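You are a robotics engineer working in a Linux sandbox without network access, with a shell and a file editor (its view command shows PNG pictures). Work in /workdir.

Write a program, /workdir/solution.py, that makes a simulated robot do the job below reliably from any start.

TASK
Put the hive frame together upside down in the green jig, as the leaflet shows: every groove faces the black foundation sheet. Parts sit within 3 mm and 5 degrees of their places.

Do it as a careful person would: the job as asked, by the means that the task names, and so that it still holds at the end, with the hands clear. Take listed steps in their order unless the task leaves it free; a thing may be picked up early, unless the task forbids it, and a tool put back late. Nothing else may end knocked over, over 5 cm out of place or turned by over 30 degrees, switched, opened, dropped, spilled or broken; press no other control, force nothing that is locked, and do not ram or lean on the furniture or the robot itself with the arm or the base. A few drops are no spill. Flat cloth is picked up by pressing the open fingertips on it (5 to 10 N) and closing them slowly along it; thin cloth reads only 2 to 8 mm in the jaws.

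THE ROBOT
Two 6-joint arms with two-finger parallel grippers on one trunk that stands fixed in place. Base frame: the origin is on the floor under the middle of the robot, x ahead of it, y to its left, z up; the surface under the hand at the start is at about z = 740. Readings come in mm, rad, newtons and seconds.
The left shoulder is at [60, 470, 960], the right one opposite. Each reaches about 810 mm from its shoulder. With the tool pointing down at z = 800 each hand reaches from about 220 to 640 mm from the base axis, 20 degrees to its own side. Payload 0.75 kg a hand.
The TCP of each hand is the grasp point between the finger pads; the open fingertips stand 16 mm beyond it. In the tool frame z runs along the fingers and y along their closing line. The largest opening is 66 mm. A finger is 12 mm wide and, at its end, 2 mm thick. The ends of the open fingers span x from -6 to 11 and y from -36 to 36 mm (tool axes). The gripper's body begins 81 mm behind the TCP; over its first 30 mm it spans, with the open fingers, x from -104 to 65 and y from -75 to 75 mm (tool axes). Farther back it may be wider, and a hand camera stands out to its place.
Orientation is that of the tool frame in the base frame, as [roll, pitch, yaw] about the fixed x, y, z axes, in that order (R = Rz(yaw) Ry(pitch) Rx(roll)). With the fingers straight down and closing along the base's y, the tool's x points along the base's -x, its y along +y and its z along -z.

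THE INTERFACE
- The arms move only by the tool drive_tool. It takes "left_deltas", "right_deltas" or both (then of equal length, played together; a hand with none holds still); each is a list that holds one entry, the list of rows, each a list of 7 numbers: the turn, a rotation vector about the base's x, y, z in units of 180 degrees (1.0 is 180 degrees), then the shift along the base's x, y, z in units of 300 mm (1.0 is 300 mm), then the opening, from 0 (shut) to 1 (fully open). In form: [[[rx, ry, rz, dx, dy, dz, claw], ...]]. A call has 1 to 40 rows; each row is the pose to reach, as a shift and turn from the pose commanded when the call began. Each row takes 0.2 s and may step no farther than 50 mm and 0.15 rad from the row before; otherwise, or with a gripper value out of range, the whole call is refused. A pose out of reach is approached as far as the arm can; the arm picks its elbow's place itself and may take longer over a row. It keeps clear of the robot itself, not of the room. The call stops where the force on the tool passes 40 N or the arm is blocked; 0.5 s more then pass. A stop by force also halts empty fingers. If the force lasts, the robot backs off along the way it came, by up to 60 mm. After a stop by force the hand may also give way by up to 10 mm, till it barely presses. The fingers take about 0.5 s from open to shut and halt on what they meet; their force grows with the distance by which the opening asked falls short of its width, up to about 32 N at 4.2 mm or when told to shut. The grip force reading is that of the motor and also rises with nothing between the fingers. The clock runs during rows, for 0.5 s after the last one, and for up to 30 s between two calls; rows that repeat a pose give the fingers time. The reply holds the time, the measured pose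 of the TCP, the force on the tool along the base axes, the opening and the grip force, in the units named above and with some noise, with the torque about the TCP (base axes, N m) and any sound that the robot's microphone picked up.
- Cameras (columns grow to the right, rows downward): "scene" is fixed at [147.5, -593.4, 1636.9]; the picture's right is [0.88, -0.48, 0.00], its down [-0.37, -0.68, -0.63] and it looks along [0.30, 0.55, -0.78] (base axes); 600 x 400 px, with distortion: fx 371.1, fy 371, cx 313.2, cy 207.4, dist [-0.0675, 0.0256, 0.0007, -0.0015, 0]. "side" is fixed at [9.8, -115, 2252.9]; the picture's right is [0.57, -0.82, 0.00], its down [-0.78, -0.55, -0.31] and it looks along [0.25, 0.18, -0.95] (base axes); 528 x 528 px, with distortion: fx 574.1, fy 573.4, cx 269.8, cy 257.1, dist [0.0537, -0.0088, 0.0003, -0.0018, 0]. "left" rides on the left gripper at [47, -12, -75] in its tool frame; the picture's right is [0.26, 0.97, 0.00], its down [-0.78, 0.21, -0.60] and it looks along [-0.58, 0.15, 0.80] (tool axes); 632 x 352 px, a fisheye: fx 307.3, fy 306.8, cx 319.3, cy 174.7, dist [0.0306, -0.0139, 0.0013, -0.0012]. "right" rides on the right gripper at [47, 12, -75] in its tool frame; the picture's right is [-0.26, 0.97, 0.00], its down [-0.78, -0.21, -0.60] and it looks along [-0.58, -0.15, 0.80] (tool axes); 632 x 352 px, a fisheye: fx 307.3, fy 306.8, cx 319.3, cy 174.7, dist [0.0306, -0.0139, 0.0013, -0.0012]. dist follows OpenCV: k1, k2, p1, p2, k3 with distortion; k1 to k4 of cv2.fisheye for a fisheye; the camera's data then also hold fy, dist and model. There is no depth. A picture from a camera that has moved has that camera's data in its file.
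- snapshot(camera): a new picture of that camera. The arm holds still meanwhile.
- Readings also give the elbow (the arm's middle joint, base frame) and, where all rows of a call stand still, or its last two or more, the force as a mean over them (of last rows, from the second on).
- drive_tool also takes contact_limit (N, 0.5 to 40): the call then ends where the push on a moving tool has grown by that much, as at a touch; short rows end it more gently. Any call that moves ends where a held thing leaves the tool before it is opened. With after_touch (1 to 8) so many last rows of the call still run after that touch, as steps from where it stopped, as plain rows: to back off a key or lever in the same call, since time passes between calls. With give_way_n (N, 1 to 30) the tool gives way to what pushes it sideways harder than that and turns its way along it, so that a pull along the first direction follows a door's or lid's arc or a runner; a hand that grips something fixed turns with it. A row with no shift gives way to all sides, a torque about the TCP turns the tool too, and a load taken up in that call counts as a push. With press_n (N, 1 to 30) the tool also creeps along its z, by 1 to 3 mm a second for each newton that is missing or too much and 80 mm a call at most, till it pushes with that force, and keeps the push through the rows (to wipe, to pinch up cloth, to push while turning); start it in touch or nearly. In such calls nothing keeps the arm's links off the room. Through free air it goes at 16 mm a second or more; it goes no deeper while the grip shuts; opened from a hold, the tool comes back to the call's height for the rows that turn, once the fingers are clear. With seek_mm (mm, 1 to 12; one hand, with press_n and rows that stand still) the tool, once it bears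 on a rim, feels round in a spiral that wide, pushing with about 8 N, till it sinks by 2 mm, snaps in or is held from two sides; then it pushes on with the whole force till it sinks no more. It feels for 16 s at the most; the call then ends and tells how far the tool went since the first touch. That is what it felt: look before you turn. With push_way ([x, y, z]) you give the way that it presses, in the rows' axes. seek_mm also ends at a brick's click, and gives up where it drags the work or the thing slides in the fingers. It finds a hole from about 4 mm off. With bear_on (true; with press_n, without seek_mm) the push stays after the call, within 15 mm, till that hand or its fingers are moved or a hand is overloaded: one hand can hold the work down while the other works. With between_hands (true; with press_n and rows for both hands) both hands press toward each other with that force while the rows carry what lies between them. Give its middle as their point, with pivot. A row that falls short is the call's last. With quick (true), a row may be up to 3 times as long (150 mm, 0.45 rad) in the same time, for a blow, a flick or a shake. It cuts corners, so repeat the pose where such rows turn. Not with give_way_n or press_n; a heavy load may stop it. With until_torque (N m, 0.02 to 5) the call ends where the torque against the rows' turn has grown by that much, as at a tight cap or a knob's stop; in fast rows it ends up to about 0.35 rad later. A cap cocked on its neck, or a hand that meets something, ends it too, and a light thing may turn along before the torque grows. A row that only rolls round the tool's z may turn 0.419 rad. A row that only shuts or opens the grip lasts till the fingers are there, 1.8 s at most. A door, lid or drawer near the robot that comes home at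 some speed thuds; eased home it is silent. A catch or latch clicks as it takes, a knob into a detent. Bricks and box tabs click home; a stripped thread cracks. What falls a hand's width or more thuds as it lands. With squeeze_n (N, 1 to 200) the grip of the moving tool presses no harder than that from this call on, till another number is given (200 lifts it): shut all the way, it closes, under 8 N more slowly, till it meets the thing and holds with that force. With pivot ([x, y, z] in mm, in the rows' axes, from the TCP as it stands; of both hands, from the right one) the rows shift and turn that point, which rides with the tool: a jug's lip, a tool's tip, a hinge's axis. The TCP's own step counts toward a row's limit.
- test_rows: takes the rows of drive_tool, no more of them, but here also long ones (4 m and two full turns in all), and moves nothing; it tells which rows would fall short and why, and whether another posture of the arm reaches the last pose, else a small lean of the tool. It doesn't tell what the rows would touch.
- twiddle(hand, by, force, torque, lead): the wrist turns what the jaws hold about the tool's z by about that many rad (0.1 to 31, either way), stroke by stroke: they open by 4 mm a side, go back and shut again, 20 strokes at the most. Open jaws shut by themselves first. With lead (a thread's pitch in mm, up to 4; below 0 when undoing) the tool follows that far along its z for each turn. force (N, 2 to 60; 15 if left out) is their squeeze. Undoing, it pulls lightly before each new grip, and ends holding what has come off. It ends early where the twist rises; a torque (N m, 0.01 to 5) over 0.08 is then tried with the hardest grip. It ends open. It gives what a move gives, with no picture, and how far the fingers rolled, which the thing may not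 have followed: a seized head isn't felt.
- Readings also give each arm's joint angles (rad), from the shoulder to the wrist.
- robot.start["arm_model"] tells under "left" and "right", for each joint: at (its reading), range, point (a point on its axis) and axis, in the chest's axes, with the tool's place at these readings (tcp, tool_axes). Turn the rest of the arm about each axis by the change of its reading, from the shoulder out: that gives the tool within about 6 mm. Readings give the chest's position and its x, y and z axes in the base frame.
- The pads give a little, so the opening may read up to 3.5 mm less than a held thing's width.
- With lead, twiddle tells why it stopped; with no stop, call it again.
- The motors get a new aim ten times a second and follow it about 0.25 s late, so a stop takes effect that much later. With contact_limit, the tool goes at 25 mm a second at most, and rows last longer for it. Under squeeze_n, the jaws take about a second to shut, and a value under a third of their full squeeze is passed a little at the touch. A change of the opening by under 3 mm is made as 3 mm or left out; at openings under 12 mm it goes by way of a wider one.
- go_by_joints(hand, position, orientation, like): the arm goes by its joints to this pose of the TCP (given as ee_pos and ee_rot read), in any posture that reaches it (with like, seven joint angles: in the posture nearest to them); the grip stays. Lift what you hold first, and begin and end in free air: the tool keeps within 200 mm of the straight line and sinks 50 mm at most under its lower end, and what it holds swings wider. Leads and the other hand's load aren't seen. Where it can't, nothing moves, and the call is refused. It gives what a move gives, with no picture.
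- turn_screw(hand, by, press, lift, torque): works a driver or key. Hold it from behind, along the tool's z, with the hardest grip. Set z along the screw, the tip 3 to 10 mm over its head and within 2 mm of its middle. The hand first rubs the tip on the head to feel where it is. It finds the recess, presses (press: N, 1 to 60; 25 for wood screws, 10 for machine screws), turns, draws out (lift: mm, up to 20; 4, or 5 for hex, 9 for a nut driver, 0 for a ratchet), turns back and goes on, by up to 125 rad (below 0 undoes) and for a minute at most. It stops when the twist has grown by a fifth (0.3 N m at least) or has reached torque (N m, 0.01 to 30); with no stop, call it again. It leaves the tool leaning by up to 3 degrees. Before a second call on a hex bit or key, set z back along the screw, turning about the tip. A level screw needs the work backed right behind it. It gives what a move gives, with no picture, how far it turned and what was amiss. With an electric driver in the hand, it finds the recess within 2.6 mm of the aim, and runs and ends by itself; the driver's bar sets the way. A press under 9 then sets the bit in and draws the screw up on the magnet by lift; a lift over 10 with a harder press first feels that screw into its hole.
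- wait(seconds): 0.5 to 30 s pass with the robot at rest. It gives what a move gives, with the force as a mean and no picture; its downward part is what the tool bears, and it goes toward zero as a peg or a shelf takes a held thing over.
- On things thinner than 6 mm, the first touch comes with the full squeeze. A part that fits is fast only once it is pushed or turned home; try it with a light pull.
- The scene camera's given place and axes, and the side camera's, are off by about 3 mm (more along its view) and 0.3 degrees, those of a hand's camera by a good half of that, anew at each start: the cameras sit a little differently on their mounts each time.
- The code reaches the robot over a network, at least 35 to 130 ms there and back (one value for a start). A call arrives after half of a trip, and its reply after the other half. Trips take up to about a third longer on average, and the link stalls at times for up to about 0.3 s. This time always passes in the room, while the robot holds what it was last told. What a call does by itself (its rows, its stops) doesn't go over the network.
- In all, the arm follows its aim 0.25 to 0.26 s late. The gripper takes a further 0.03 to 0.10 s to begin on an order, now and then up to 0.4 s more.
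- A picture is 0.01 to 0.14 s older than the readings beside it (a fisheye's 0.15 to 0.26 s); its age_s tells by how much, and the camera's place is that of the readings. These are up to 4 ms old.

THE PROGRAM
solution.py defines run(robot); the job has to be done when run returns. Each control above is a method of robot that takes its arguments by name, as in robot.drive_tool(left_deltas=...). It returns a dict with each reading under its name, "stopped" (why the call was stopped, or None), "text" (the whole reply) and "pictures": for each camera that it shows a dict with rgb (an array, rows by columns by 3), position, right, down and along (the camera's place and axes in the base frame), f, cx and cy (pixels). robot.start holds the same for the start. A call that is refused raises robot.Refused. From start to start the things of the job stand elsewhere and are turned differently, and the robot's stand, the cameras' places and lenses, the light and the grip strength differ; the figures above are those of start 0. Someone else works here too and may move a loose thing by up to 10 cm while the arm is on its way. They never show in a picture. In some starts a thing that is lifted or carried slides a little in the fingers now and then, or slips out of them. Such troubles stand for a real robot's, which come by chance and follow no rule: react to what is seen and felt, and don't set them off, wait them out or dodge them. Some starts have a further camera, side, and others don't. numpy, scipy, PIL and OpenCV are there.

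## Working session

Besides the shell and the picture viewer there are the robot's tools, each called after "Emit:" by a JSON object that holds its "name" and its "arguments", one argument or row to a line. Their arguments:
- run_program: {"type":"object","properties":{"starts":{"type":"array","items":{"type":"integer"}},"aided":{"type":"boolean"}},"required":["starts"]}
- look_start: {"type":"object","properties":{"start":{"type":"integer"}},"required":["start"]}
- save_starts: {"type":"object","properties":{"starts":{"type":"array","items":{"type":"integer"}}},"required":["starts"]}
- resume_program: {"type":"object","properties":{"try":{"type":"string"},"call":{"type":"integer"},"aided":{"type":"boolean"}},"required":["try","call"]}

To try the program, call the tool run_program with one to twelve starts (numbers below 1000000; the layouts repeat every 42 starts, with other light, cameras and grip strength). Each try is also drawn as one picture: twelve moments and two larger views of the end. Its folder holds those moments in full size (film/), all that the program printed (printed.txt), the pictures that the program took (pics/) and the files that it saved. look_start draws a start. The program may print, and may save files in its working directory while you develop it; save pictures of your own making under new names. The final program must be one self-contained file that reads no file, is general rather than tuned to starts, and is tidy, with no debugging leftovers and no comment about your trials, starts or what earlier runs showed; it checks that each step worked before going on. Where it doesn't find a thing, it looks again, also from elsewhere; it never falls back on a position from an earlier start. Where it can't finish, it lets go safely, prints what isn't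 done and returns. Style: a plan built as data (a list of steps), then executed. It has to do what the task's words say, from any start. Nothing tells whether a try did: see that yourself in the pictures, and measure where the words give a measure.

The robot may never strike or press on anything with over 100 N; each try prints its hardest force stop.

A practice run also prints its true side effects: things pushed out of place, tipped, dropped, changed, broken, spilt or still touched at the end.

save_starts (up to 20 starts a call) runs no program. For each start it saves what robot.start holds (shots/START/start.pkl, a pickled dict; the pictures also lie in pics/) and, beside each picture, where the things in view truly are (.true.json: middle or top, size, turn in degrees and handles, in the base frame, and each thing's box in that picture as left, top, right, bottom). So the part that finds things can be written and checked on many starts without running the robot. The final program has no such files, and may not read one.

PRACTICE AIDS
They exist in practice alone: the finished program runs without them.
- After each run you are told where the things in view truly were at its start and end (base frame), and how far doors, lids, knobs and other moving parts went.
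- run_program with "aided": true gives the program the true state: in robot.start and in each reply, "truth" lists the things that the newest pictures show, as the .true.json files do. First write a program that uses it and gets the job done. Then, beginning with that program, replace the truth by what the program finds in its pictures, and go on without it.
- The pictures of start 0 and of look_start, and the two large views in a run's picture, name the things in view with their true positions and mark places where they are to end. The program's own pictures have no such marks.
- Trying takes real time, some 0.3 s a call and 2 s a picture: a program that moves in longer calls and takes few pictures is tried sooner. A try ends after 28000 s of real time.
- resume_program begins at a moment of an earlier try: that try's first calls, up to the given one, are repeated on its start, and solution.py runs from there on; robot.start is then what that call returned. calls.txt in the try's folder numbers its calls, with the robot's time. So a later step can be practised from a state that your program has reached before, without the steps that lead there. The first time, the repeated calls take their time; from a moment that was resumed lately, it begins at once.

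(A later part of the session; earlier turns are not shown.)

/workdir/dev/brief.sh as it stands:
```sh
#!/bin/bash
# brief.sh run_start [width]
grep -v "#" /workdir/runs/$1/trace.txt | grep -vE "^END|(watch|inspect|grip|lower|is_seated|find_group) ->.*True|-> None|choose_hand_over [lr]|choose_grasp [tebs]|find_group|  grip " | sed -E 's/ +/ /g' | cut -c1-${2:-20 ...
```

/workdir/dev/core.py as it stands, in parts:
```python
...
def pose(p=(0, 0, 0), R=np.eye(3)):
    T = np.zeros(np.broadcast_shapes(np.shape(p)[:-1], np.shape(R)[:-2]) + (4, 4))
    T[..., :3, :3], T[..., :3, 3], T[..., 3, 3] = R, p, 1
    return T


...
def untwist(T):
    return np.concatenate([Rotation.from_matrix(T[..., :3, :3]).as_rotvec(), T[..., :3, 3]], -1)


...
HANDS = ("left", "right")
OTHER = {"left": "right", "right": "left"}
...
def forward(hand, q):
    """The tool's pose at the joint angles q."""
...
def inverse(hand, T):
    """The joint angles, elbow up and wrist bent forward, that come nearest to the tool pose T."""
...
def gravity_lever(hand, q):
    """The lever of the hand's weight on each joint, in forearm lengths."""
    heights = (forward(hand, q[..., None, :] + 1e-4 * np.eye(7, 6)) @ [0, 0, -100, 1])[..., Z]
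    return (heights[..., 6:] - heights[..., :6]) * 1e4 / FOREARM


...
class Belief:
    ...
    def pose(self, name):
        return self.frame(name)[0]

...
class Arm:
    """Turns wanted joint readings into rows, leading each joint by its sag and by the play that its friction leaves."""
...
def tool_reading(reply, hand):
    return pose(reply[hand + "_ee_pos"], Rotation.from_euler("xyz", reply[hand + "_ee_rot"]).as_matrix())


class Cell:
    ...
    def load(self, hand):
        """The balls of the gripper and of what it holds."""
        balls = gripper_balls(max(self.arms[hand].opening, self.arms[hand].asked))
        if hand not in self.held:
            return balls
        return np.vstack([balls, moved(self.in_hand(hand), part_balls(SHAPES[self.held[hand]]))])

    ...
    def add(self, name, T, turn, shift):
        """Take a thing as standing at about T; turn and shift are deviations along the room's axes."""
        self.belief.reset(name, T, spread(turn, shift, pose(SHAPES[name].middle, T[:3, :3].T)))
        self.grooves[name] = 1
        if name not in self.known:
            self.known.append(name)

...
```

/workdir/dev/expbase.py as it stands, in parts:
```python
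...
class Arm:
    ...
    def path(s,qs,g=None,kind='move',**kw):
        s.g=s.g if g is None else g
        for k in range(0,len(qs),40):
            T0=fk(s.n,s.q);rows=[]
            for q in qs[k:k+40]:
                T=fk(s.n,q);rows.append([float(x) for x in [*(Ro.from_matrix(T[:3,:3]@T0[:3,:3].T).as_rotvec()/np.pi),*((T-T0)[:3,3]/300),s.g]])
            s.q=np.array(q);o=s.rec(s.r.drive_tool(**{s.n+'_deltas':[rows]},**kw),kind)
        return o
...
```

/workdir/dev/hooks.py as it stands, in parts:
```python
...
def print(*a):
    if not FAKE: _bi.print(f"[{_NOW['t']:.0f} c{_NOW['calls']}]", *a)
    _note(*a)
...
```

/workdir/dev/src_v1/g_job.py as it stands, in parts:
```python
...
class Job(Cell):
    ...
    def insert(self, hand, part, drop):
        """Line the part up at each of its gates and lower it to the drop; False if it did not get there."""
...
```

```bash
cd /workdir; dev/brief.sh 022_start44 330 | sed -n 1,140p | grep -nE "creep|Trying|DROP|put|height ->|seated" | head -70
```

```text
1:[ 0.0 c0] DROP plan {'end bar B': 22}
6:[ 71.4 c37] creep right True q3 1.85 turn [ 0.1 -0.1 0.1] (-7.1 -12.8 40) (-6.1 -11.4 34) (-5.3 -9.1 29) (-3.4 -7.6 24) (-2.6 -6.1 17) (-0.2 -2.8 13) (-1.3 -2.9 7) (-0.2 -0.6 2) (-0.3 -0.2 0)
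9:[ 80.0 c42] put right top bar Way(c=0.40 s=1 roll=0.00 drop=6)
12:Trying to lay in the top bar: the top bar left the right hand.
22:[ 197.2 c76] creep right True q3 1.79 turn [0.2 0.1 0.1] (-5.2 -22.3 40) (-4.6 -19.7 35) (-4.4 -16.0 30) (-3.9 -14.5 24) (-2.8 -11.2 19) (-1.2 -8.1 15) (-1.6 -5.0 10) (1.4 -2.3 5) (-1.5 0.1 -1)
25:[ 207.2 c81] put right top bar Way(c=0.67 s=0 roll=0.00 drop=6)
29:[ 245.2 c97] creep right True q3 1.01 turn [-0.2 -0.3 0.2] (0.0 -0.3 20) (-0.4 0.2 15) (1.6 0.7 12) (0.0 -0.3 7) (-0.6 -0.8 -0)
30:[ 268.0 c111] creep right True q3 1.01 turn [-0. -0. 0.2] (0.9 0.5 53) (-0.1 -0.4 48) (-0.1 0.5 42) (0.7 0.9 37) (-0.9 -0.7 29) (0.6 -0.7 24) (-0.6 -0.6 18) (-0.2 1.5 13) (-1.2 -1.3 4) (0.9 0.4 3) (0.1 0.1 1) (-0.4 -0.1 -0)
33:[ 275.1 c116] height -> 6.0 (0.0s cpu)
35:[ 275.1 c116] height -> 6.0 (0.0s cpu)
38:[ 288.1 c125] seated? top bar True [-0.2 -0. 0.9] 0.3 deg
43:[ 319.1 c138] creep left True q3 1.64 turn [ 0. -0.8 -0.5] (16.7 27.6 17) (13.8 23.7 14) (10.0 18.4 12) (7.7 14.1 10) (5.6 10.4 7) (4.5 6.3 5) (2.7 1.8 3) (1.7 -0.2 -0)
46:[ 328.3 c144] put left end bar A Way(c=0.00 s=0 roll=0.00 drop=0)
50:[ 374.3 c160] creep left True q3 1.00 turn [-0.2 0.2 -0.6] (3.6 -1.7 8) (2.1 -0.9 2) (1.7 -1.3 1) (0.5 -2.1 0)
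51:[ 418.9 c181] creep left False q3 1.04 turn [-0.4 -0.5 -0.1] (3.3 -0.6 47) (3.2 -0.5 44) (2.4 -0.6 39) (1.6 -0.6 35) (3.1 -0.7 34) (1.4 -0.5 28) (2.4 -0.7 21) (1.9 -0.6 17) (2.5 -0.2 11) (4.7 -0.9 12) (3.9 -0.5 10) (7.0 -0.8 10) (5.1 -0.4 10) (6.8 -0.8 11)
54:[ 424.3 c185] height -> 10.7 (0.0s cpu)
56:[ 443.2 c191] creep left False q3 1.04 turn [-0.3 -0.8 -0.1] (6.6 -0.3 14) (5.9 -0.4 10) (8.8 -0.7 10) (6.4 -0.7 10) (7.0 -0.9 10)
59:[ 453.0 c196] height -> 10.4 (0.0s cpu)
61:[ 469.2 c201] creep left False q3 1.05 turn [-0.2 -1.3 -0.1] (5.2 -0.5 6) (8.4 -0.7 9) (8.3 -0.8 9) (11.2 -0.6 9)
64:[ 480.3 c206] height -> 10.9 (0.0s cpu)
67:Trying to stand the left end bar on it: the end bar A did not go in.
70:[ 493.6 c210] put left end bar A Way(c=0.00 s=0 roll=0.00 drop=0)
74:[ 558.5 c237] creep left False q3 1.07 turn [-0.7 -0.2 -0.5] (2.0 -1.1 21) (1.5 -0.9 19) (2.5 -2.2 19) (1.1 -0.9 13) (2.4 -0.9 9) (1.7 -1.5 6) (1.6 -1.5 3) (1.2 -1.9 3) (1.2 -2.0 3) (1.8 -1.8 5) (1.0 -1.6 1) (1.6 -1.5 4) (2.4 -1.5 3) (2.1 -3.0 4)
75:[ 574.8 c246] creep left False q3 1.09 turn [-0.5 -0.6 -0.6] (2.0 -2.0 62) (2.4 -2.9 58) (1.6 -1.9 55) (1.5 -1.6 52) (2.2 -4.2 54) (2.1 -4.8 54) (3.9 -2.8 54)
78:[ 581.5 c251] height -> 52.7 (0.0s cpu)
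80:[ 620.5 c265] creep left False q3 1.10 turn [-0.3 -0.9 -0.1] (2.2 0.4 46) (7.3 -0.7 49) (2.7 0.1 42) (2.3 -0.3 37) (3.7 -0.5 34) (4.8 -0.5 31) (4.5 -0.5 26) (2.5 -0.3 19) (3.3 -0.3 13) (7.9 -0.1 10) (8.3 -0.5 10) (8.6 -0.6 10) (9.6 -0.5 10)
83:[ 628.4 c270] height -> 10.2 (0.0s cpu)
85:[ 644.5 c276] creep left True q3 1.13 turn [-0. -0.1 -0.5] (4.4 0.0 5) (4.8 -0.5 4) (3.1 -0.4 1) (3.6 -0.3 2) (2.9 -0.2 0)
88:[ 651.1 c281] height -> 0.5 (0.0s cpu)
90:[ 651.1 c281] height -> 0.5 (0.0s cpu)
93:[ 667.6 c289] seated? end bar A True [-0.1 0.3 -0. ] 0.6 deg
98:[ 703.2 c306] creep left True q3 2.03 turn [ 0. 0.1 -0.7] (-10.3 4.6 45) (-9.9 3.3 40) (-9.9 3.5 31) (-5.9 3.1 26) (-3.9 1.7 20) (-2.8 0.1 15) (-1.6 -0.3 9) (1.1 -0.2 3) (2.2 -1.7 4) (2.8 -1.7 4) (2.1 -1.6 -2)
105:DROPPED end bar B left [333.5, 90.6, 1020.3] 0.0
106:Trying to stand the right end bar on it: the end bar B left the left hand.
115:[ 822.9 c344] creep left True q3 1.59 turn [ 0. -0. 0.1] (-24.4 1.6 34) (-19.8 -0.8 30) (-17.3 1.0 26) (-14.1 1.9 20) (-10.5 0.5 16) (-8.1 1.0 11) (-5.2 1.9 6) (-1.4 0.1 1) (0.2 0.5 0)
123:[ 878.1 c366] creep right True q3 1.62 turn [ 0.4 -0.3 0.1] (3.4 -42.3 -1) (2.0 -36.7 1) (2.2 -30.9 0) (1.8 -24.7 1) (1.2 -19.0 0) (1.1 -13.1 0) (-0.4 -7.1 -1) (-0.7 -1.4 0) (1.1 0.6 1)
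125:[ 883.6 c369] put right end bar B Way(c=0.00 s=0 roll=0.00 drop=0)
128:[ 927.3 c387] creep right True q3 1.39 turn [ 0.1 0.1 -0. ] (2.6 -0.4 29) (-1.1 -0.1 23) (-0.3 0.0 18) (0.7 0.7 12) (-0.4 0.6 6) (-1.1 -0.5 -0)
129:[ 949.2 c400] creep right True q3 1.38 turn [0. 0.1 0.2] (0.8 -0.3 59) (0.6 0.0 54) (-0.8 -0.0 49) (1.5 0.5 45) (-0.6 -0.1 38) (-0.1 0.0 31) (-0.3 0.2 25) (-0.4 -0.6 17) (0.1 -0.0 11) (-0.8 -0.2 4) (0.1 0.5 1)
132:[ 952.6 c404] height -> 1.1 (0.0s cpu)
134:[ 952.6 c404] height -> 1.1 (0.0s cpu)
137:[ 972.6 c413] seated? end bar B True [ 0. -0.4 -0. ] 2.2 deg
```

```bash
cd /workdir; python dev/servo.py 22_44 160 205
```

```text
160 l 6 dc [ 0.2 -1.7  4.7 -1.7 -1.9  2.8] dq [ 0.5 -0.5  1.4  5.9 -2.6 -5.9] q-c [ -7.6  51.4 -25.9  25.    3.6 -31.4] dp [-0.9 -0.8 -0.7] F [ 12. -15.  -1.]
163 l 6 dc [ -2.1  43.8 -19.2   1.    4.   -2.9] dq [ -0.6  14.4 -11.   -1.9   0.5  -5.2] q-c [ -6.1  22.  -17.8  22.1   0.1 -33.7] dp [ 1.4 -0.8 -4.9] F [-2.  3.  2.]
164 l 7 dc [  0.  -23.4  15.7  -9.9 -15.2  16.2] dq [ 0.7  1.5 -7.6 -2.   0.9  7.3] q-c [ -5.4  46.9 -41.1  30.   16.2 -42.6] dp [ 0.8 -1.3  2.1] F [ 7. -9.  0.]
165 l 10 dc [-0.3 -7.9 16.  -5.  -6.   8. ] dq [ -0.3  -0.3  34.5 -16.9 -18.2  26.2] q-c [ -5.4  54.5 -22.6  18.1   4.  -24.4] dp [ -2.    3.4 -10.4] F [ 6. -6. -6.]
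166 l 8 dc [  0.4  15.3   9.1 -11.8 -13.2  19. ] dq [-2.6 -0.2  2.9 -2.3 -5.1  5.9] q-c [ -8.4  39.1 -28.7  27.6  12.1 -37.5] dp [ 1.2  0.9 -0.5] F [ 6. -9.  1.]
167 l 9 dc [ 1.  11.3  1.7 -3.2 -2.5  5.5] dq [-0.6  1.1  3.  -7.7 -8.   7.6] q-c [-10.   28.8 -27.3  23.1   6.6 -35.4] dp [ 0.9 -0.3 -0.7] F [ 2. -4.  3.]
168 l 9 dc [ 0.9  2.5 -0.5 -0.8 -0.1  1.7] dq [ 0.5  2.1  2.3 -3.4 -1.8  7. ] q-c [-10.5  28.4 -24.6  20.5   4.9 -30.1] dp [-0.2  0.1 -1.8] F [ 4. -5.  3.]
169 l 9 dc [ 0.6  5.   0.6 -2.2 -1.9  3.8] dq [ 0.2  3.3  2.3 -3.4 -3.2  4. ] q-c [-10.8  26.7 -22.9  19.4   3.7 -30. ] dp [-0.1  0.  -2.5] F [ 4. -4.  3.]
170 l 9 dc [ 0.4  5.3  1.2 -3.2 -3.1  5.3] dq [ 0.7  6.8  2.4 -2.6 -5.2  1.7] q-c [-10.5  28.3 -21.7  20.    1.6 -33.6] dp [-0.5 -0.4 -4.8] F [-5.  8.  1.]
171 l 9 dc [ 0.2  7.1  3.6 -6.5 -6.8 10.3] dq [ 0.4  8.  -2.6  1.9  0.8  3.8] q-c [-10.2  29.2 -28.   28.5   9.1 -40.1] dp [-0.4 -0.1 -4.4] F [ 4. -5.  3.]
172 l 9 dc [-0.   2.2  3.5 -6.1 -6.3  9.5] dq [ -1.5   0.3   7.4 -10.4 -10.9  13. ] q-c [-11.7  27.4 -24.   24.2   4.5 -36.7] dp [ 1.   0.4 -1.5] F [-0.  1.  2.]
173 l 9 dc [ 0.1  7.1  0.7 -2.  -1.9  3.1] dq [ 0.8  5.7  5.6 -0.8 -5.5  5.6] q-c [-11.1  26.  -19.1  25.3   0.9 -34.2] dp [-1.2  0.  -5.5] F [ 5. -5.  3.]
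174 l 9 dc [-0.1 12.4  3.9 -7.7 -7.7 11.9] dq [  0.6  14.9  -3.4 -11.2  -4.3  14.5] q-c [-10.4  28.5 -26.4  21.9   4.3 -31.6] dp [ 0.7 -0.3 -7. ] F [ 1. -0.  1.]
175 l 9 dc [ 0.  -0.3  3.9 -9.2 -8.8 14.1] dq [  1.    1.6  13.5 -14.  -11.7  19.4] q-c [ -9.4  30.4 -16.8  17.1   1.4 -26.3] dp [-0.8  0.4 -4.2] F [1. 1. 0.]
176 l 9 dc [-0.  18.3  2.4 -6.4 -6.   9.7] dq [  0.5  16.9 -11.8  -3.1   4.1   0.4] q-c [ -8.9  29.  -31.   20.4  11.4 -35.5] dp [ 0.7 -0.3 -6.3] F [ 4. -6.  4.]
177 l 9 dc [ 0.3 -3.3  1.9 -8.4 -7.4 12.8] dq [-2.6 -0.4 -2.7 -2.2 -3.   8.9] q-c [-11.8  32.  -35.6  26.7  15.9 -39.5] dp [1.9 0.2 1.6] F [ 2. -1.  4.]
178 l 10 dc [ 0.1 -4.7 -0.9  2.2  2.  -3.2] dq [ 0.9  0.3  6.  -4.5 -3.1  5.7] q-c [-11.   37.  -28.6  20.   10.8 -30.5] dp [-0.8  0.3 -1.9] F [ 2. -0. -0.]
179 l 9 dc [ 0.1  8.4  0.2 -2.5 -2.1  3.8] dq [ -2.2  -0.5   7.9 -18.3 -14.9  13.9] q-c [-13.3  28.1 -20.9   4.2  -2.  -20.4] dp [ 2.   0.2 -0.3] F [ 4. -3.  3.]
180 l 10 dc [ 0.2  3.6 -0.5  3.5  3.9  0.4] dq [ 0.7  0.6 -4.6 12.2  9.  -6.4] q-c [-12.7  25.1 -25.   13.    3.  -27.3] dp [-1.1  0.2 -0.2] F [-2.  2.  3.]
181 l 10 dc [ 0.1  0.6 -0.4 -3.9 -4.1  0.3] dq [-2.   2.  -8.8  4.3  1.7 -9.5] q-c [-14.8  26.5 -33.5  21.1   8.7 -37.1] dp [ 1.6 -0.4  1.5] F [ 2. -1.  4.]
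184 r 15 dc [  23.4  256.3 -417.9 -281.   121.8 1384.9] dq [  22.6  228.  -403.7 -272.6  116.3 1367.9] q-c [ -3.7   7.3  16.6   2.9  -5.3 -10.1] dp [ 35.1  29.3 -23.4] F [-14.  -8.   1.]
186 l 25 dc [ -0.   -7.5  -3.2   7.6   7.  -11. ] dq [ 4.8 -1.3  3.1  5.5  9.2 -6.5] q-c [-10.   32.8 -27.3  19.   10.9 -32.5] dp [-3.3 -0.2 -1.2] F [ 5. -5.  2.]
187 l 7 dc [ -5.6   6.7 -12.2  10.   -2.9  -9.4] dq [ -4.2   3.5 -19.6  11.2   8.8 -16.4] q-c [ -8.6  29.6 -34.7  20.2  22.6 -39.5] dp [ 3.2 -0.1  3.6] F [ 3. -2.  5.]
188 l 11 dc [  3.8 -17.7  13.4  -5.5  -1.8  10.3] dq [ -0.8  -3.2  21.8 -12.3 -21.2  19.8] q-c [-13.2  44.1 -26.3  13.4   3.3 -30. ] dp [-0.9  0.6 -4.1] F [ 12. -14.  -1.]
189 l 11 dc [ 0.5 20.   3.9 -7.6 -6.5 11.6] dq [ -1.4   1.4   5.  -18.7 -10.9  17. ] q-c [-15.1  25.4 -25.2   2.3  -1.2 -24.6] dp [ 1.9  0.2 -0.5] F [ 10. -12.   5.]
190 l 12 dc [-0.   1.3  0.5  2.6  2.8  1.9] dq [ 3.2  0.9 -4.8  9.1 11.5 -5.5] q-c [-11.9  25.1 -30.4   8.8   7.5 -32. ] dp [-1.9 -0.4 -0.1] F [ 5. -6.  6.]
191 l 11 dc [-0.1 -1.7  0.3 -4.1 -4.2  0.3] dq [-1.2  0.1 -0.3  0.2 -2.2  2.5] q-c [-13.1  26.8 -31.   13.    9.6 -29.8] dp [0.6 0.1 0.1] F [ 3. -3.  4.]
193 r 16 dc [   -8.3   130.2  -290.2  -147.5   333.1 -1452.3] dq [   -2.5   130.6  -291.4  -153.6   332.3 -1441.8] q-c [ 2.2  7.7 15.4 -3.3 -6.1  0.3] dp [-18.3  -2.   -5.6] F [-2. -1.  2.]
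195 r 19 dc [-108.  -136.9  472.   546.5 -199.2 1400.6] dq [-106.8 -108.7  461.7  537.2 -190.3 1396.2] q-c [  3.4  35.8   5.2 -12.6   2.8  -4.2] dp [  8.7 -34.8 -14.3] F [17.  6. -6.]
197 l 25 dc [  0.   -7.6  -3.    7.6   7.  -11. ] dq [  2.7  -7.5  11.   13.1   0.3 -11.8] q-c [-10.4  26.9 -17.   18.5   2.9 -30.6] dp [-3.7 -0.1 -0.6] F [-10.  15.   2.]
198 l 7 dc [  2.6  16.2   8.1 -51.1 -10.4  44.1] dq [  2.1  15.4  -3.5 -44.1  -4.7  38.5] q-c [-10.9  26.1 -28.6  25.5   8.6 -36.1] dp [ 3.1 -0.1 -4. ] F [ 2. -2.  4.]
199 l 9 dc [  2.9 -20.9  12.1 -11.   -6.3  17.9] dq [ -2.3  -7.6   9.4 -17.8 -10.3  18.7] q-c [-16.   39.4 -31.3  18.8   4.6 -35.4] dp [2.  0.7 3.5] F [ 12. -15.  -1.]
200 l 12 dc [ 1.2  7.1  4.5 -2.3 -0.7  4.1] dq [  3.3  -0.2   4.3 -13.3   0.8  11.6] q-c [-14.   32.1 -31.5   7.8   6.1 -27.9] dp [-0.8 -0.3 -0.1] F [ 7. -7.  3.]
201 l 13 dc [-0.  10.9  0.7 -3.6 -2.8  5.3] dq [ -2.4   6.9 -10.   -4.1   1.1  -1.7] q-c [-16.4  28.1 -42.2   7.3  10.  -34.8] dp [ 2.5  0.1 -0.3] F [  9. -10.   6.]
203 r 18 dc [  124.8    79.2   -54.9     7.5  -278.9 -1449.7] dq [  118.6    49.6   -56.6    11.7  -282.  -1441.5] q-c [-2.8  6.2  3.4 -8.3 -0.2  4. ] dp [ 12.6  51.9 -22.5] F [-1. -1.  4.]
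205 r 22 dc [-147.5   34.  -141.6 -262.5  354.3 2063.1] dq [-141.5   36.8 -132.5 -258.1  351.1 2057.8] q-c [ 3.2  9.1 12.5 -4.  -3.4 -1.4] dp [  3.7 -69.7  -0.7] F [-13.  -4.   2.]
[ 0.3 -0.2  1.6 -0.   1.4  0. ]
```

```bash
cd /workdir; python dev/servo.py 22_44 0 162 | grep " l " | cut -c1-220 | awk '{print}' | sed -E 's/dq .* q-c/ q-c/' ; grep -n "\*\*" runs/022_start44/trace.txt | head
```

```text
2 l 15 dc [-233.   356.1   12.7  737.6 -946.2  409.4]  q-c [ 2.7  7.   6.9 -4.3  6.4 -0.3] dp [ 171.1 -135.   -89.2] F [-4.  3.  1.]
9 l 10 dc [ -99.7 -224.6  -24.  -206.5   32.2  990.3]  q-c [ 2.8 29.5 15.9 -4.7 -0.9  0.6] dp [ 32.7  73.9 104.9] F [ 7. -4. -2.]
11 l 12 dc [-536.9 -357.6  344.6  232.6  387.7 -790.5]  q-c [-2.5 32.8 -9.9 -6.   6.8  0.1] dp [-45.8 228.6  32.2] F [11. -0.  4.]
13 l 40 dc [  992.7  -155.7   457.6 -1732.7   -53.7 -3206.7]  q-c [-5.4 20.3 -3.  10.9  2.2  2.8] dp [-106.3  -58.   -77. ] F [ 4. -9.  3.]
14 l 5 dc [  76.4  -11.9   35.7 -132.7   -3.9 -246.4]  q-c [-2.1 19.6  1.5  5.3  2.4  9.8] dp [ -5.9 -14.9  10.8] F [ 4. -8.  2.]
41 l 20 dc [   16.9  1315.3 -1364.7  -366.7  -617.6   324.6]  q-c [-3.7  7.  16.9 11.9 -1.2 -7.4] dp [ 139.2 -410.9 -136.3] F [-9. 15.  5.]
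43 l 32 dc [ -751.3 -1251.1   817.6  1514.3   864.2  1693.9]  q-c [ 1.9 23.9 -3.7 -2.   1.9 -5.4] dp [-93.1 482.7 199.1] F [10. -4.  5.]
47 l 4 dc [ 5.3 26.  -0.1 -3.3 -2.6 -0. ]  q-c [ 1.1 16.3 -0.7 -2.4 -2.5 -6.1] dp [ 3.5 -2.2 -7.3] F [-2.  2.  1.]
80 l 27 dc [  824.8  1126.3  -756.9 -1221.3  -812.3 -1221.5]  q-c [  1.7  33.1 -22.5  19.   16.1 -24.2] dp [  33.1 -499.2 -178.1] F [-7. 16.  2.]
82 l 27 dc [ -829.9 -1152.4   757.7  1224.5   814.8  1220.6]  q-c [  1.4  34.5 -10.1  -0.2   1.6 -13.3] dp [-34.2 500.3 183.7] F [ 9. -3.  5.]
85 l 18 dc [ 337.7  835.2 -128.3 1281.9 -816.3  372.3]  q-c [-7.9 19.7 -2.9 -9.7 18.1 -2.4] dp [  74.5 -333.6 -219.5] F [-8.  7.  3.]
87 l 14 dc [-304.2  195.8 -163.6  520.5  566.4  721.5]  q-c [  0.8  27.5 -14.8  -8.9  -5.5  -4.6] dp [93.2 78.2 45.9] F [-10.   4.   4.]
89 l 7 dc [  93.2 -218.8  -40.9 -583.  -279.2  406.5]  q-c [ -1.7  53.   -1.1   7.7   2.  -17.4] dp [-20.  -19.6  27. ] F [ 4. -1. -5.]
91 l 16 dc [ 331.7   65.7  -73.2 -624.6 -187.2 -485.5]  q-c [ -4.1  25.9 -25.2  -3.7  16.5  -4.7] dp [ -90.2 -106.4  -46.4] F [ 2. -2.  3.]
113 l 8 dc [ 175.3  -57.   309.  -661.1 -156.9  149. ]  q-c [ -4.7  46.2 -15.   21.1  11.8 -31.9] dp [ -72.2   36.7 -105.7] F [ 10. -13.  -5.]
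115 l 15 dc [-479.2  142.4 -354.7  889.4  492.2 -298.5]  q-c [ -5.9  24.5 -10.7  -3.3   5.2  -0.4] dp [143.4  80.7  71.3] F [-14.   7.   0.]
120 l 8 dc [ 220.4   82.5  133.7  356.2 -556.3  -81.2]  q-c [ -3.8  28.3 -30.7 -12.1  16.4   4. ] dp [ -21.6 -100.3  -55.3] F [ 4. -2.  3.]
122 l 9 dc [-199.2  131.3 -214.   111.1  390.5  536. ]  q-c [ -2.2  27.3 -17.7 -14.8   1.7  -0.8] dp [52.6 48.4  8. ] F [-13.   8.   4.]
124 l 11 dc [ 216.4   30.1 -190.6 -918.3 -190.2  805.8]  q-c [ -3.6  34.5 -28.3   8.2  23.9 -16.9] dp [-18.6 -51.7 -25.6] F [-14.  12.   2.]
126 l 23 dc [ -430.3 -1017.1  1308.5  -209.3   350.7 -1916.6]  q-c [ -2.6  40.4 -16.4   5.7   3.8 -13.9] dp [-202.6  374.7   62.2] F [ 9. -2. -1.]
128 l 26 dc [ -391.8   773.5  -647.2   678.3   581.3 -2644.5]  q-c [  4.5  27.7 -10.   -4.5  -3.7  -0.6] dp [123.8   3.8 -50.7] F [ 9.  1. -3.]
130 l 4 dc [0. 0. 0. 0. 0. 0.]  q-c [ 4.5 27.5 -9.4 -4.5 -3.8 -0.8] dp [-0.1  0.   0. ] F [ 1.  0. -0.]
131 l 7 dc [ 16.7 -34.6  41.1  17.4 -40.3 -15.4]  q-c [  3.9  40.5 -19.3 -12.4  -1.6   5.5] dp [-1.9 -7.6  0.1] F [14.  1. -7.]
132 l 7 dc [  9.5  -2.9  19.8   6.6 -15.9  -7.9]  q-c [  0.2  41.5 -18.6  -7.3  -1.8   0.6] dp [-2.9 -3.8 -3. ] F [13.  2. -7.]
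133 l 7 dc [  9.   -2.1  16.2   6.4 -13.9  -6.3]  q-c [  2.3  38.8 -14.5  -6.2  -4.6   3.1] dp [-3.7 -5.3 -2.4] F [13.  1. -6.]
134 l 7 dc [ 10.3   1.5  14.5   7.5 -15.   -6.5]  q-c [  2.3  36.9 -19.  -10.8  -1.5   0. ] dp [-2.3 -4.3 -2.5] F [10.  1. -5.]
135 l 7 dc [  9.1   2.2  11.8   6.8 -13.   -5.7]  q-c [  0.8  33.5 -17.3 -10.2  -2.9   3.6] dp [-2.1 -3.7 -2.5] F [11.  1. -6.]
136 l 7 dc [  8.9   7.4   9.7   6.8 -12.   -4.9]  q-c [  0.7  26.6 -20.5 -10.3  -1.7   2.1] dp [-1.  -4.1 -1.8] F [ 6.  2. -0.]
137 l 8 dc [  8.4   8.5   8.6   6.5 -11.3  -4.9]  q-c [  2.2  18.8 -20.3  -9.3  -1.7  -0.1] dp [-1.8 -4.5 -2.2] F [4. 1. 2.]
138 l 7 dc [ 4.9  7.9  5.3  4.5 -7.8 -3.6]  q-c [  1.1  18.7 -23.6  -9.3   1.4   1.1] dp [-1.  -1.9 -3.4] F [3. 0. 3.]
139 l 4 dc [0. 0. 0. 0. 0. 0.]  q-c [  1.   19.7 -23.1  -8.3   2.5   1.7] dp [-0.3 -0.1 -0.2] F [-2.  0.  5.]
140 l 9 dc [   1.  -125.3  -21.2  -12.    75.9   87.6]  q-c [  5.2  37.9  -4.2  -6.6 -12.1   0.4] dp [ 1.1 -1.7 48.4] F [ 7. -0. -7.]
146 l 40 dc [  912.2    97.6  -554.  -1825.1  -587.6  3697. ]  q-c [ -3.   19.5  -3.4  20.2   9.5 -20.9] dp [  97.8 -253.2   78.5] F [-9. 11.  0.]
147 l 4 dc [  47.    84.7   -9.1 -100.7  -65.7  174.1]  q-c [ -6.2  22.2 -14.4  28.9   9.4 -38.9] dp [ -6.8 -32.5 -34.4] F [-9. 13.  1.]
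157 l 20 dc [ -35.5   15.5 -101.6  235.6   49.8 -208.3]  q-c [ -1.8  27.8 -11.   14.    3.9 -23.4] dp [ 2.1 -0.5 -2.5] F [-8. 11. -0.]
158 l 8 dc [  7.  -23.2  31.1 -13.6 -14.9  20.6]  q-c [ -8.3  50.7 -21.9  19.8   4.8 -29.4] dp [-1.4  0.8 -6. ] F [ 12. -16.  -2.]
159 l 6 dc [ 0.8 -0.8  9.5 -5.  -5.5  8.6]  q-c [ -7.9  50.1 -22.7  17.5   4.3 -22.6] dp [-0.6  0.1 -1.4] F [ 10. -11.  -3.]
160 l 6 dc [ 0.2 -1.7  4.7 -1.7 -1.9  2.8]  q-c [ -7.6  51.4 -25.9  25.    3.6 -31.4] dp [-0.9 -0.8 -0.7] F [ 12. -15.  -1.]
51:[  89.6 c44]   **  drive_tool ['right_deltas'] ['stopped in row 6 (right hand): the held thing left the tool; the commanded pose is now the measured one'] stopped in row 6 (right hand): the held thing left the tool; the commanded pose is now the measured one
327:[ 723.3 c313]   **  drive_tool ['left_deltas'] ['heard: thud'] None
```

```bash
cd /workdir; cat > dev/st1.py <<'EOF'
import sys,pickle,glob;sys.path.insert(0,'/workdir/dev')
from core import *
np.set_printoptions(precision=1,suppress=True,linewidth=220)
for d in sorted(glob.glob('/workdir/runs/02[0-2]_*')):
    try: M=[m for m in pickle.load(open(d+'/mov.pkl','rb')) if 'read' in m]
    except Exception as e: continue
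    for i,m in enumerate(M):
        if 'commanded pose' in m['read']['text']:
            h='left' if 'left_deltas' in m['args'] else 'right';o=OTHER[h]
            p=lambda k,h: np.array(M[k]['read'][h+'_ee_pos'])
            print(d[-11:],m['call'],h,m['read']['stopped'][:60],'| other moved',p(i,o)-p(i-1,o),p(i+1,o)-p(i,o),M[i+1]['name'],list(M[i+1]['args'])[:1])
EOF
python dev/st1.py
```

```text
020_start10 329 right stopped in row 8 (right hand): the held thing left the tool; | other moved [0.  0.  0.3] [-88.  290.6 204. ] drive_tool ['left_deltas']
020_start11 289 left stopped in row 7 (left hand): the held thing left the tool;  | other moved [ 0.  -0.4 -0.9] [ -66.8 -343.2   79.2] drive_tool ['right_deltas']
020_start30 37 right stopped in row 6 (right hand): the held thing left the tool; | other moved [0. 0. 0.] [139.6  16.  122.2] drive_tool ['left_deltas']
021_start17 264 left stopped in row 9 (left hand): the held thing left the tool;  | other moved [0. 0. 0.] [ 5.7  1.2 -6.1] drive_tool ['right_deltas']
021_start17 272 left stopped in row 13 (left hand): the force on the tool passed  | other moved [0.1 0.  0.1] [-2.4 -0.8  3.6] drive_tool ['right_deltas']
021_start25 274 left stopped in row 9 (left hand): the held thing left the tool;  | other moved [0.  0.  0.2] [-137.3 -232.8  278.6] drive_tool ['right_deltas']
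022_start25 639 right stopped in row 7 (right hand): the held thing left the tool; | other moved [0.1 0.1 0.1] [ -3.4  -0.4 110.3] drive_tool ['left_deltas']
022_start44 44 right stopped in row 6 (right hand): the held thing left the tool; | other moved [-0.2  0.2 -0.3] [0. 0. 0.] go_by_joints ['hand']
```

```bash
cd /workdir; cat > dev/st2.py <<'EOF'
import sys,pickle,glob;sys.path.insert(0,'/workdir/dev')
from core import *
np.set_printoptions(precision=1,suppress=True,linewidth=220)
def res(d,both):
    M=[m for m in pickle.load(open(d+'/mov.pkl','rb')) if 'read' in m];cmd={};out=[];after=set()
    for m in M:
        if m['name']=='go_by_joints':
            a=m['args'];h=a['hand'];cmd[h]=pose(a['position'],Rotation.from_euler('xyz',a['orientation']).as_matrix());after.discard(h)
        else:
            h='left' if 'left_deltas' in m['args'] else 'right';r=np.array(m['args'][h+'_deltas'][0])
            cmd[h]=pose(cmd[h][:3,3]+r[-1,3:6]*300,Rotation.from_rotvec(r[-1,:3]*np.pi).as_matrix()@cmd[h][:3,:3])
        if 'commanded pose' in m['read']['text']:
            cmd[h]=tool_reading(m['read'],h);after.add(OTHER[h])
            if both: cmd[OTHER[h]]=tool_reading(m['read'],OTHER[h])
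        elif h in after:
            q=inverse(h,tool_reading(m['read'],h));out.append(q-inverse(h,cmd[h])-Arm.SAG*gravity_lever(h,q))
    return np.array(out)*1e3
for r in '020_start10 020_start11 020_start30 021_start17 021_start25 022_start25 022_start44'.split():
    for both in (0,1):
        x=res('/workdir/runs/'+r,both);print(r,both,len(x),np.sqrt((x**2).mean(0)),x.mean(0))
EOF
python dev/st2.py
```

```text
020_start10 0 11 [ 1.9 12.5 14.1  5.3 15.8 13. ] [  0.2  -7.    7.8   0.4 -10.1   6.5]
020_start10 1 11 [ 7.1 22.2 52.7 33.  35.4 40.2] [ -2.7  -8.9 -47.    3.8  24.3 -13.9]
020_start11 0 31 [ 3.1 20.3 12.8  7.9  5.2 10.1] [ -1.4 -16.    7.4   3.2   0.4  -5.8]
020_start11 1 31 [ 4.6 39.5 28.7 23.  20.1 28.4] [ -1.8 -32.7   4.2  12.7   7.9 -20. ]
020_start30 0 176 [ 4.2 12.4 10.  11.3  8.6 11.1] [-1.6 -4.9 -5.8 -1.4  4.8 -3.7]
020_start30 1 176 [ 3.7 16.3 23.1 16.4 15.7 25.6] [  0.2  -9.  -17.6  -4.6   7.7  16.7]
021_start17 0 10 [ 7.7 10.5 10.4  7.1 11.8  7.5] [ 6.4 -5.   4.7 -6.5 -9.6  1.7]
021_start17 1 10 [ 3.5 18.  12.3 22.6  9.3 22.8] [  1.6 -13.8  -9.4 -11.1  -1.2  10.9]
021_start25 0 21 [ 3.3 14.9 12.1 23.7 11.4 25.4] [  0.4 -11.5  10.4  17.1 -10.2 -17.8]
021_start25 1 21 [ 9.3 16.3 50.5 88.6 46.1 74.7] [ -2.9  -8.2 -49.9 -73.8  44.   55. ]
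022_start25 0 14 [ 2.7 15.  10.3  6.8  6.7  8.6] [-0.7 -6.9 -5.1 -1.3  0.7 -0.6]
022_start25 1 14 [ 5.5 25.  47.  31.3 39.6 36. ] [ -4.3 -10.3 -40.2  -7.9  29.5  -4.7]
022_start44 0 128 [ 8.9 12.7 32.5 15.9  6.7 29. ] [ -7.3   8.8 -31.3  12.6   4.1 -25.9]
022_start44 1 128 [ 3.9 21.9  8.1 21.5 10.  15.8] [ -1.5 -18.7  -0.4 -15.2   1.1   8.5]
```

```bash
cd /workdir; cat > dev/st3.py <<'EOF'
import sys,pickle,glob;sys.path.insert(0,'/workdir/dev')
from core import *
np.set_printoptions(precision=1,suppress=True,linewidth=220)
def res(d):
    M=[m for m in pickle.load(open(d+'/mov.pkl','rb')) if 'read' in m];cmd={};seg={h:[] for h in HANDS};lastc={}
    def flush(tag):
        for h in HANDS:
            if len(seg[h])>=2:
                x=np.array(seg[h]);print('   ',h,len(x),'turn mrad',x[:,:3].mean(0)*1e3,'shift',x[:,3:].mean(0),'sd',x[:,3:].std(0))
            seg[h]=[]
        print(tag)
    prev=None
    for m in M:
        if m['name']=='go_by_joints':
            a=m['args'];h=a['hand'];cmd[h]=pose(a['position'],Rotation.from_euler('xyz',a['orientation']).as_matrix());o=OTHER[h]
            flush(f"go_by_joints {h} c{m['call']}"+(f" other meas-cmd {(tool_reading(m['read'],o)-cmd[o])[:3,3]}" if o in cmd else ''));lastc[h]=inverse(h,cmd[h]);continue
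        h='left' if 'left_deltas' in m['args'] else 'right';r=np.array(m['args'][h+'_deltas'][0])
        Ts=pose(cmd[h][:3,3]+r[:,3:6]*300,Rotation.from_rotvec(r[:,:3]*np.pi).as_matrix()@cmd[h][:3,:3]);cmd[h]=Ts[-1]
        if 'commanded pose' in m['read']['text']:
            cmd[h]=tool_reading(m['read'],h);flush(f"stop {h} c{m['call']}");continue
        T=tool_reading(m['read'],h);q=inverse(h,T);c=inverse(h,cmd[h])
        E=forward(h,c+Arm.SAG*gravity_lever(h,q))
        seg[h].append(np.r_[untwist(pose(R=T[:3,:3]@E[:3,:3].T))[:3],(T-E)[:3,3]])
    flush('end')
for r in sys.argv[1:]:
    print('=====',r);res('/workdir/runs/'+r)
EOF
python dev/st3.py 022_start44 020_start30 022_start25 020_start10 020_start11 022_start24
```

```text
===== 022_start44
go_by_joints left c1
go_by_joints right c4 other meas-cmd [-2.9  0.  -8. ]
    left 6 turn mrad [-3.  -0.3  2.6] shift [ 2.3 -0.3  1.6] sd [1.4 1.2 5.6]
    right 18 turn mrad [ 2.5 -8.2  0. ] shift [ 1.2 -0.6  4.7] sd [2.4 0.9 3.8]
stop right c44
go_by_joints right c45 other meas-cmd [ 3.8 -1.6 -7.7]
    left 128 turn mrad [-4.  -5.  -5.4] shift [ 6.5 -1.5  4.7] sd [2.6 1.5 6.4]
    right 71 turn mrad [ 2.9 -6.9  0.2] shift [1.  0.2 5. ] sd [1.7 1.5 6.4]
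go_by_joints left c316 other meas-cmd [-0.4 -1.  -3.6]
    left 98 turn mrad [-4.3 -6.6 -1.5] shift [-0.4 -0.5  4.9] sd [1.5 1.7 8. ]
    right 83 turn mrad [  4.1 -10.2   1.2] shift [ 0.7 -0.9  6.7] sd [1.2 1.2 5.1]
end
===== 020_start30
go_by_joints left c1
go_by_joints right c4 other meas-cmd [-0.   0.6 -3.3]
    left 2 turn mrad [ 0.2  4.4 -5.8] shift [ 0.9 -1.2 -2.9] sd [1.  0.3 2.7]
    right 17 turn mrad [ 4.  -5.  -2.6] shift [ 1.2 -0.3  3.8] sd [1.1 1.  2.4]
stop right c37
go_by_joints right c40 other meas-cmd [  0.6  -1.2 -13.5]
    left 175 turn mrad [ -5.4 -11.   -5.4] shift [ 1.5 -0.1  5.1] sd [1.4 1.3 5.4]
    right 114 turn mrad [ 4.8 -6.7  1. ] shift [0.3 0.3 4.9] sd [1.3 1.3 6.1]
end
===== 022_start25
go_by_joints left c1
go_by_joints right c4 other meas-cmd [  0.2  -0.2 -11.2]
    left 2 turn mrad [ 8.2 -2.5  1.1] shift [1.1 1.3 2.3] sd [1.1 0.2 4.3]
    right 17 turn mrad [ 1.8 -8.9  1.1] shift [ 2.1 -0.6  3.8] sd [2.2 1.1 2.7]
go_by_joints right c37 other meas-cmd [-1.   0.  -8.8]
    left 146 turn mrad [-4.3 -6.2 -0.1] shift [0.3 0.2 3.8] sd [1.6 1.5 5.6]
    right 102 turn mrad [ 4.  -6.   0.5] shift [0.9 0.5 3.7] sd [2.2 1.7 7.9]
go_by_joints left c395 other meas-cmd [  1.6   0.8 -10.3]
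    left 48 turn mrad [-2.3 -8.5  0.8] shift [ 0.5 -0.5  4.8] sd [2.1 1.1 5.4]
    right 41 turn mrad [  9.6 -11.8   1.5] shift [ 0.5  0.6 10.6] sd [2.  1.2 4.4]
go_by_joints left c515 other meas-cmd [ -3.   -0.2 -15.8]
    left 36 turn mrad [-1.1 -8.   0.9] shift [0.7 0.  3.8] sd [1.9 0.8 4.7]
    right 59 turn mrad [  3.6 -13.4   1.7] shift [0.  0.2 6.9] sd [1.4 1.2 5.5]
stop right c639
go_by_joints right c641 other meas-cmd [  4.7  -0.3 -28.4]
    left 13 turn mrad [ -5.3 -10.8  -2.3] shift [ 0.9 -0.   7.2] sd [1.4 1.6 4.3]
    right 35 turn mrad [ 1.4 -7.5  1. ] shift [ 1.3 -0.1  4.1] sd [1.8 1.  6.6]
end
===== 020_start10
go_by_joints left c1
go_by_joints right c4 other meas-cmd [ -0.8  -0.9 -11.8]
    left 103 turn mrad [-5.5 -6.3  0.5] shift [ 0.7 -0.2  4.7] sd [1.7 1.7 7.2]
    right 137 turn mrad [ 3.6 -9.9  0.3] shift [1.2 0.1 5.5] sd [1.4 1.6 6. ]
stop right c329
go_by_joints right c332 other meas-cmd [  3.1  -1.4 -11.9]
    left 10 turn mrad [-12.3  -6.9   3.2] shift [-0.1  0.1  3. ] sd [1.6 1.3 5.2]
    right 34 turn mrad [ 1.6 -7.3 -0.9] shift [ 1.3 -0.2  4.8] sd [1.6 1.1 5.2]
end
===== 020_start11
go_by_joints left c1
go_by_joints right c4 other meas-cmd [ -1.3  -1.5 -11.3]
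    left 147 turn mrad [-5.5 -8.   0.6] shift [ 0.8 -0.4  5.9] sd [1.8 1.4 6.8]
    right 57 turn mrad [ 4.8 -5.5  0.4] shift [0.3 0.2 4.5] sd [1.7 1.2 7.3]
stop left c289
go_by_joints left c292 other meas-cmd [ 1.3  0.6 -5.2]
    left 36 turn mrad [ -6.5 -10.6  -0.4] shift [0.4 0.2 7. ] sd [1.3 1.5 4.2]
    right 30 turn mrad [  4.5 -10.8   0.7] shift [-0.4 -0.6  6.9] sd [1.5 1.5 5.2]
end
===== 022_start24
go_by_joints left c1
go_by_joints right c4 other meas-cmd [ -0.1   1.5 -12.6]
    left 3 turn mrad [ 2.  -5.1  0.3] shift [ 1.  -0.9  1. ] sd [0.7 0.2 3.9]
    right 18 turn mrad [ 7.  -6.9  0.1] shift [1.1 0.1 4.4] sd [1.1 2.4 3.4]
go_by_joints right c39 other meas-cmd [-2.   0.7 -2.4]
    left 173 turn mrad [ -8.  -12.9   1.4] shift [ 1.7 -0.2  7.6] sd [2.3 1.6 6. ]
    right 83 turn mrad [ 5.2 -5.1 -0. ] shift [0.6 0.4 4.4] sd [1.4 1.5 7.1]
go_by_joints left c401 other meas-cmd [ -1.5  -0.3 -21.6]
    left 136 turn mrad [ -2.3 -10.5   1.5] shift [1.3 0.9 5.7] sd [1.4 1.4 5.6]
    right 53 turn mrad [ 4.2 -4.  -0.5] shift [ 0.8 -0.2  3.3] sd [1.7 1.6 7.8]
end
```

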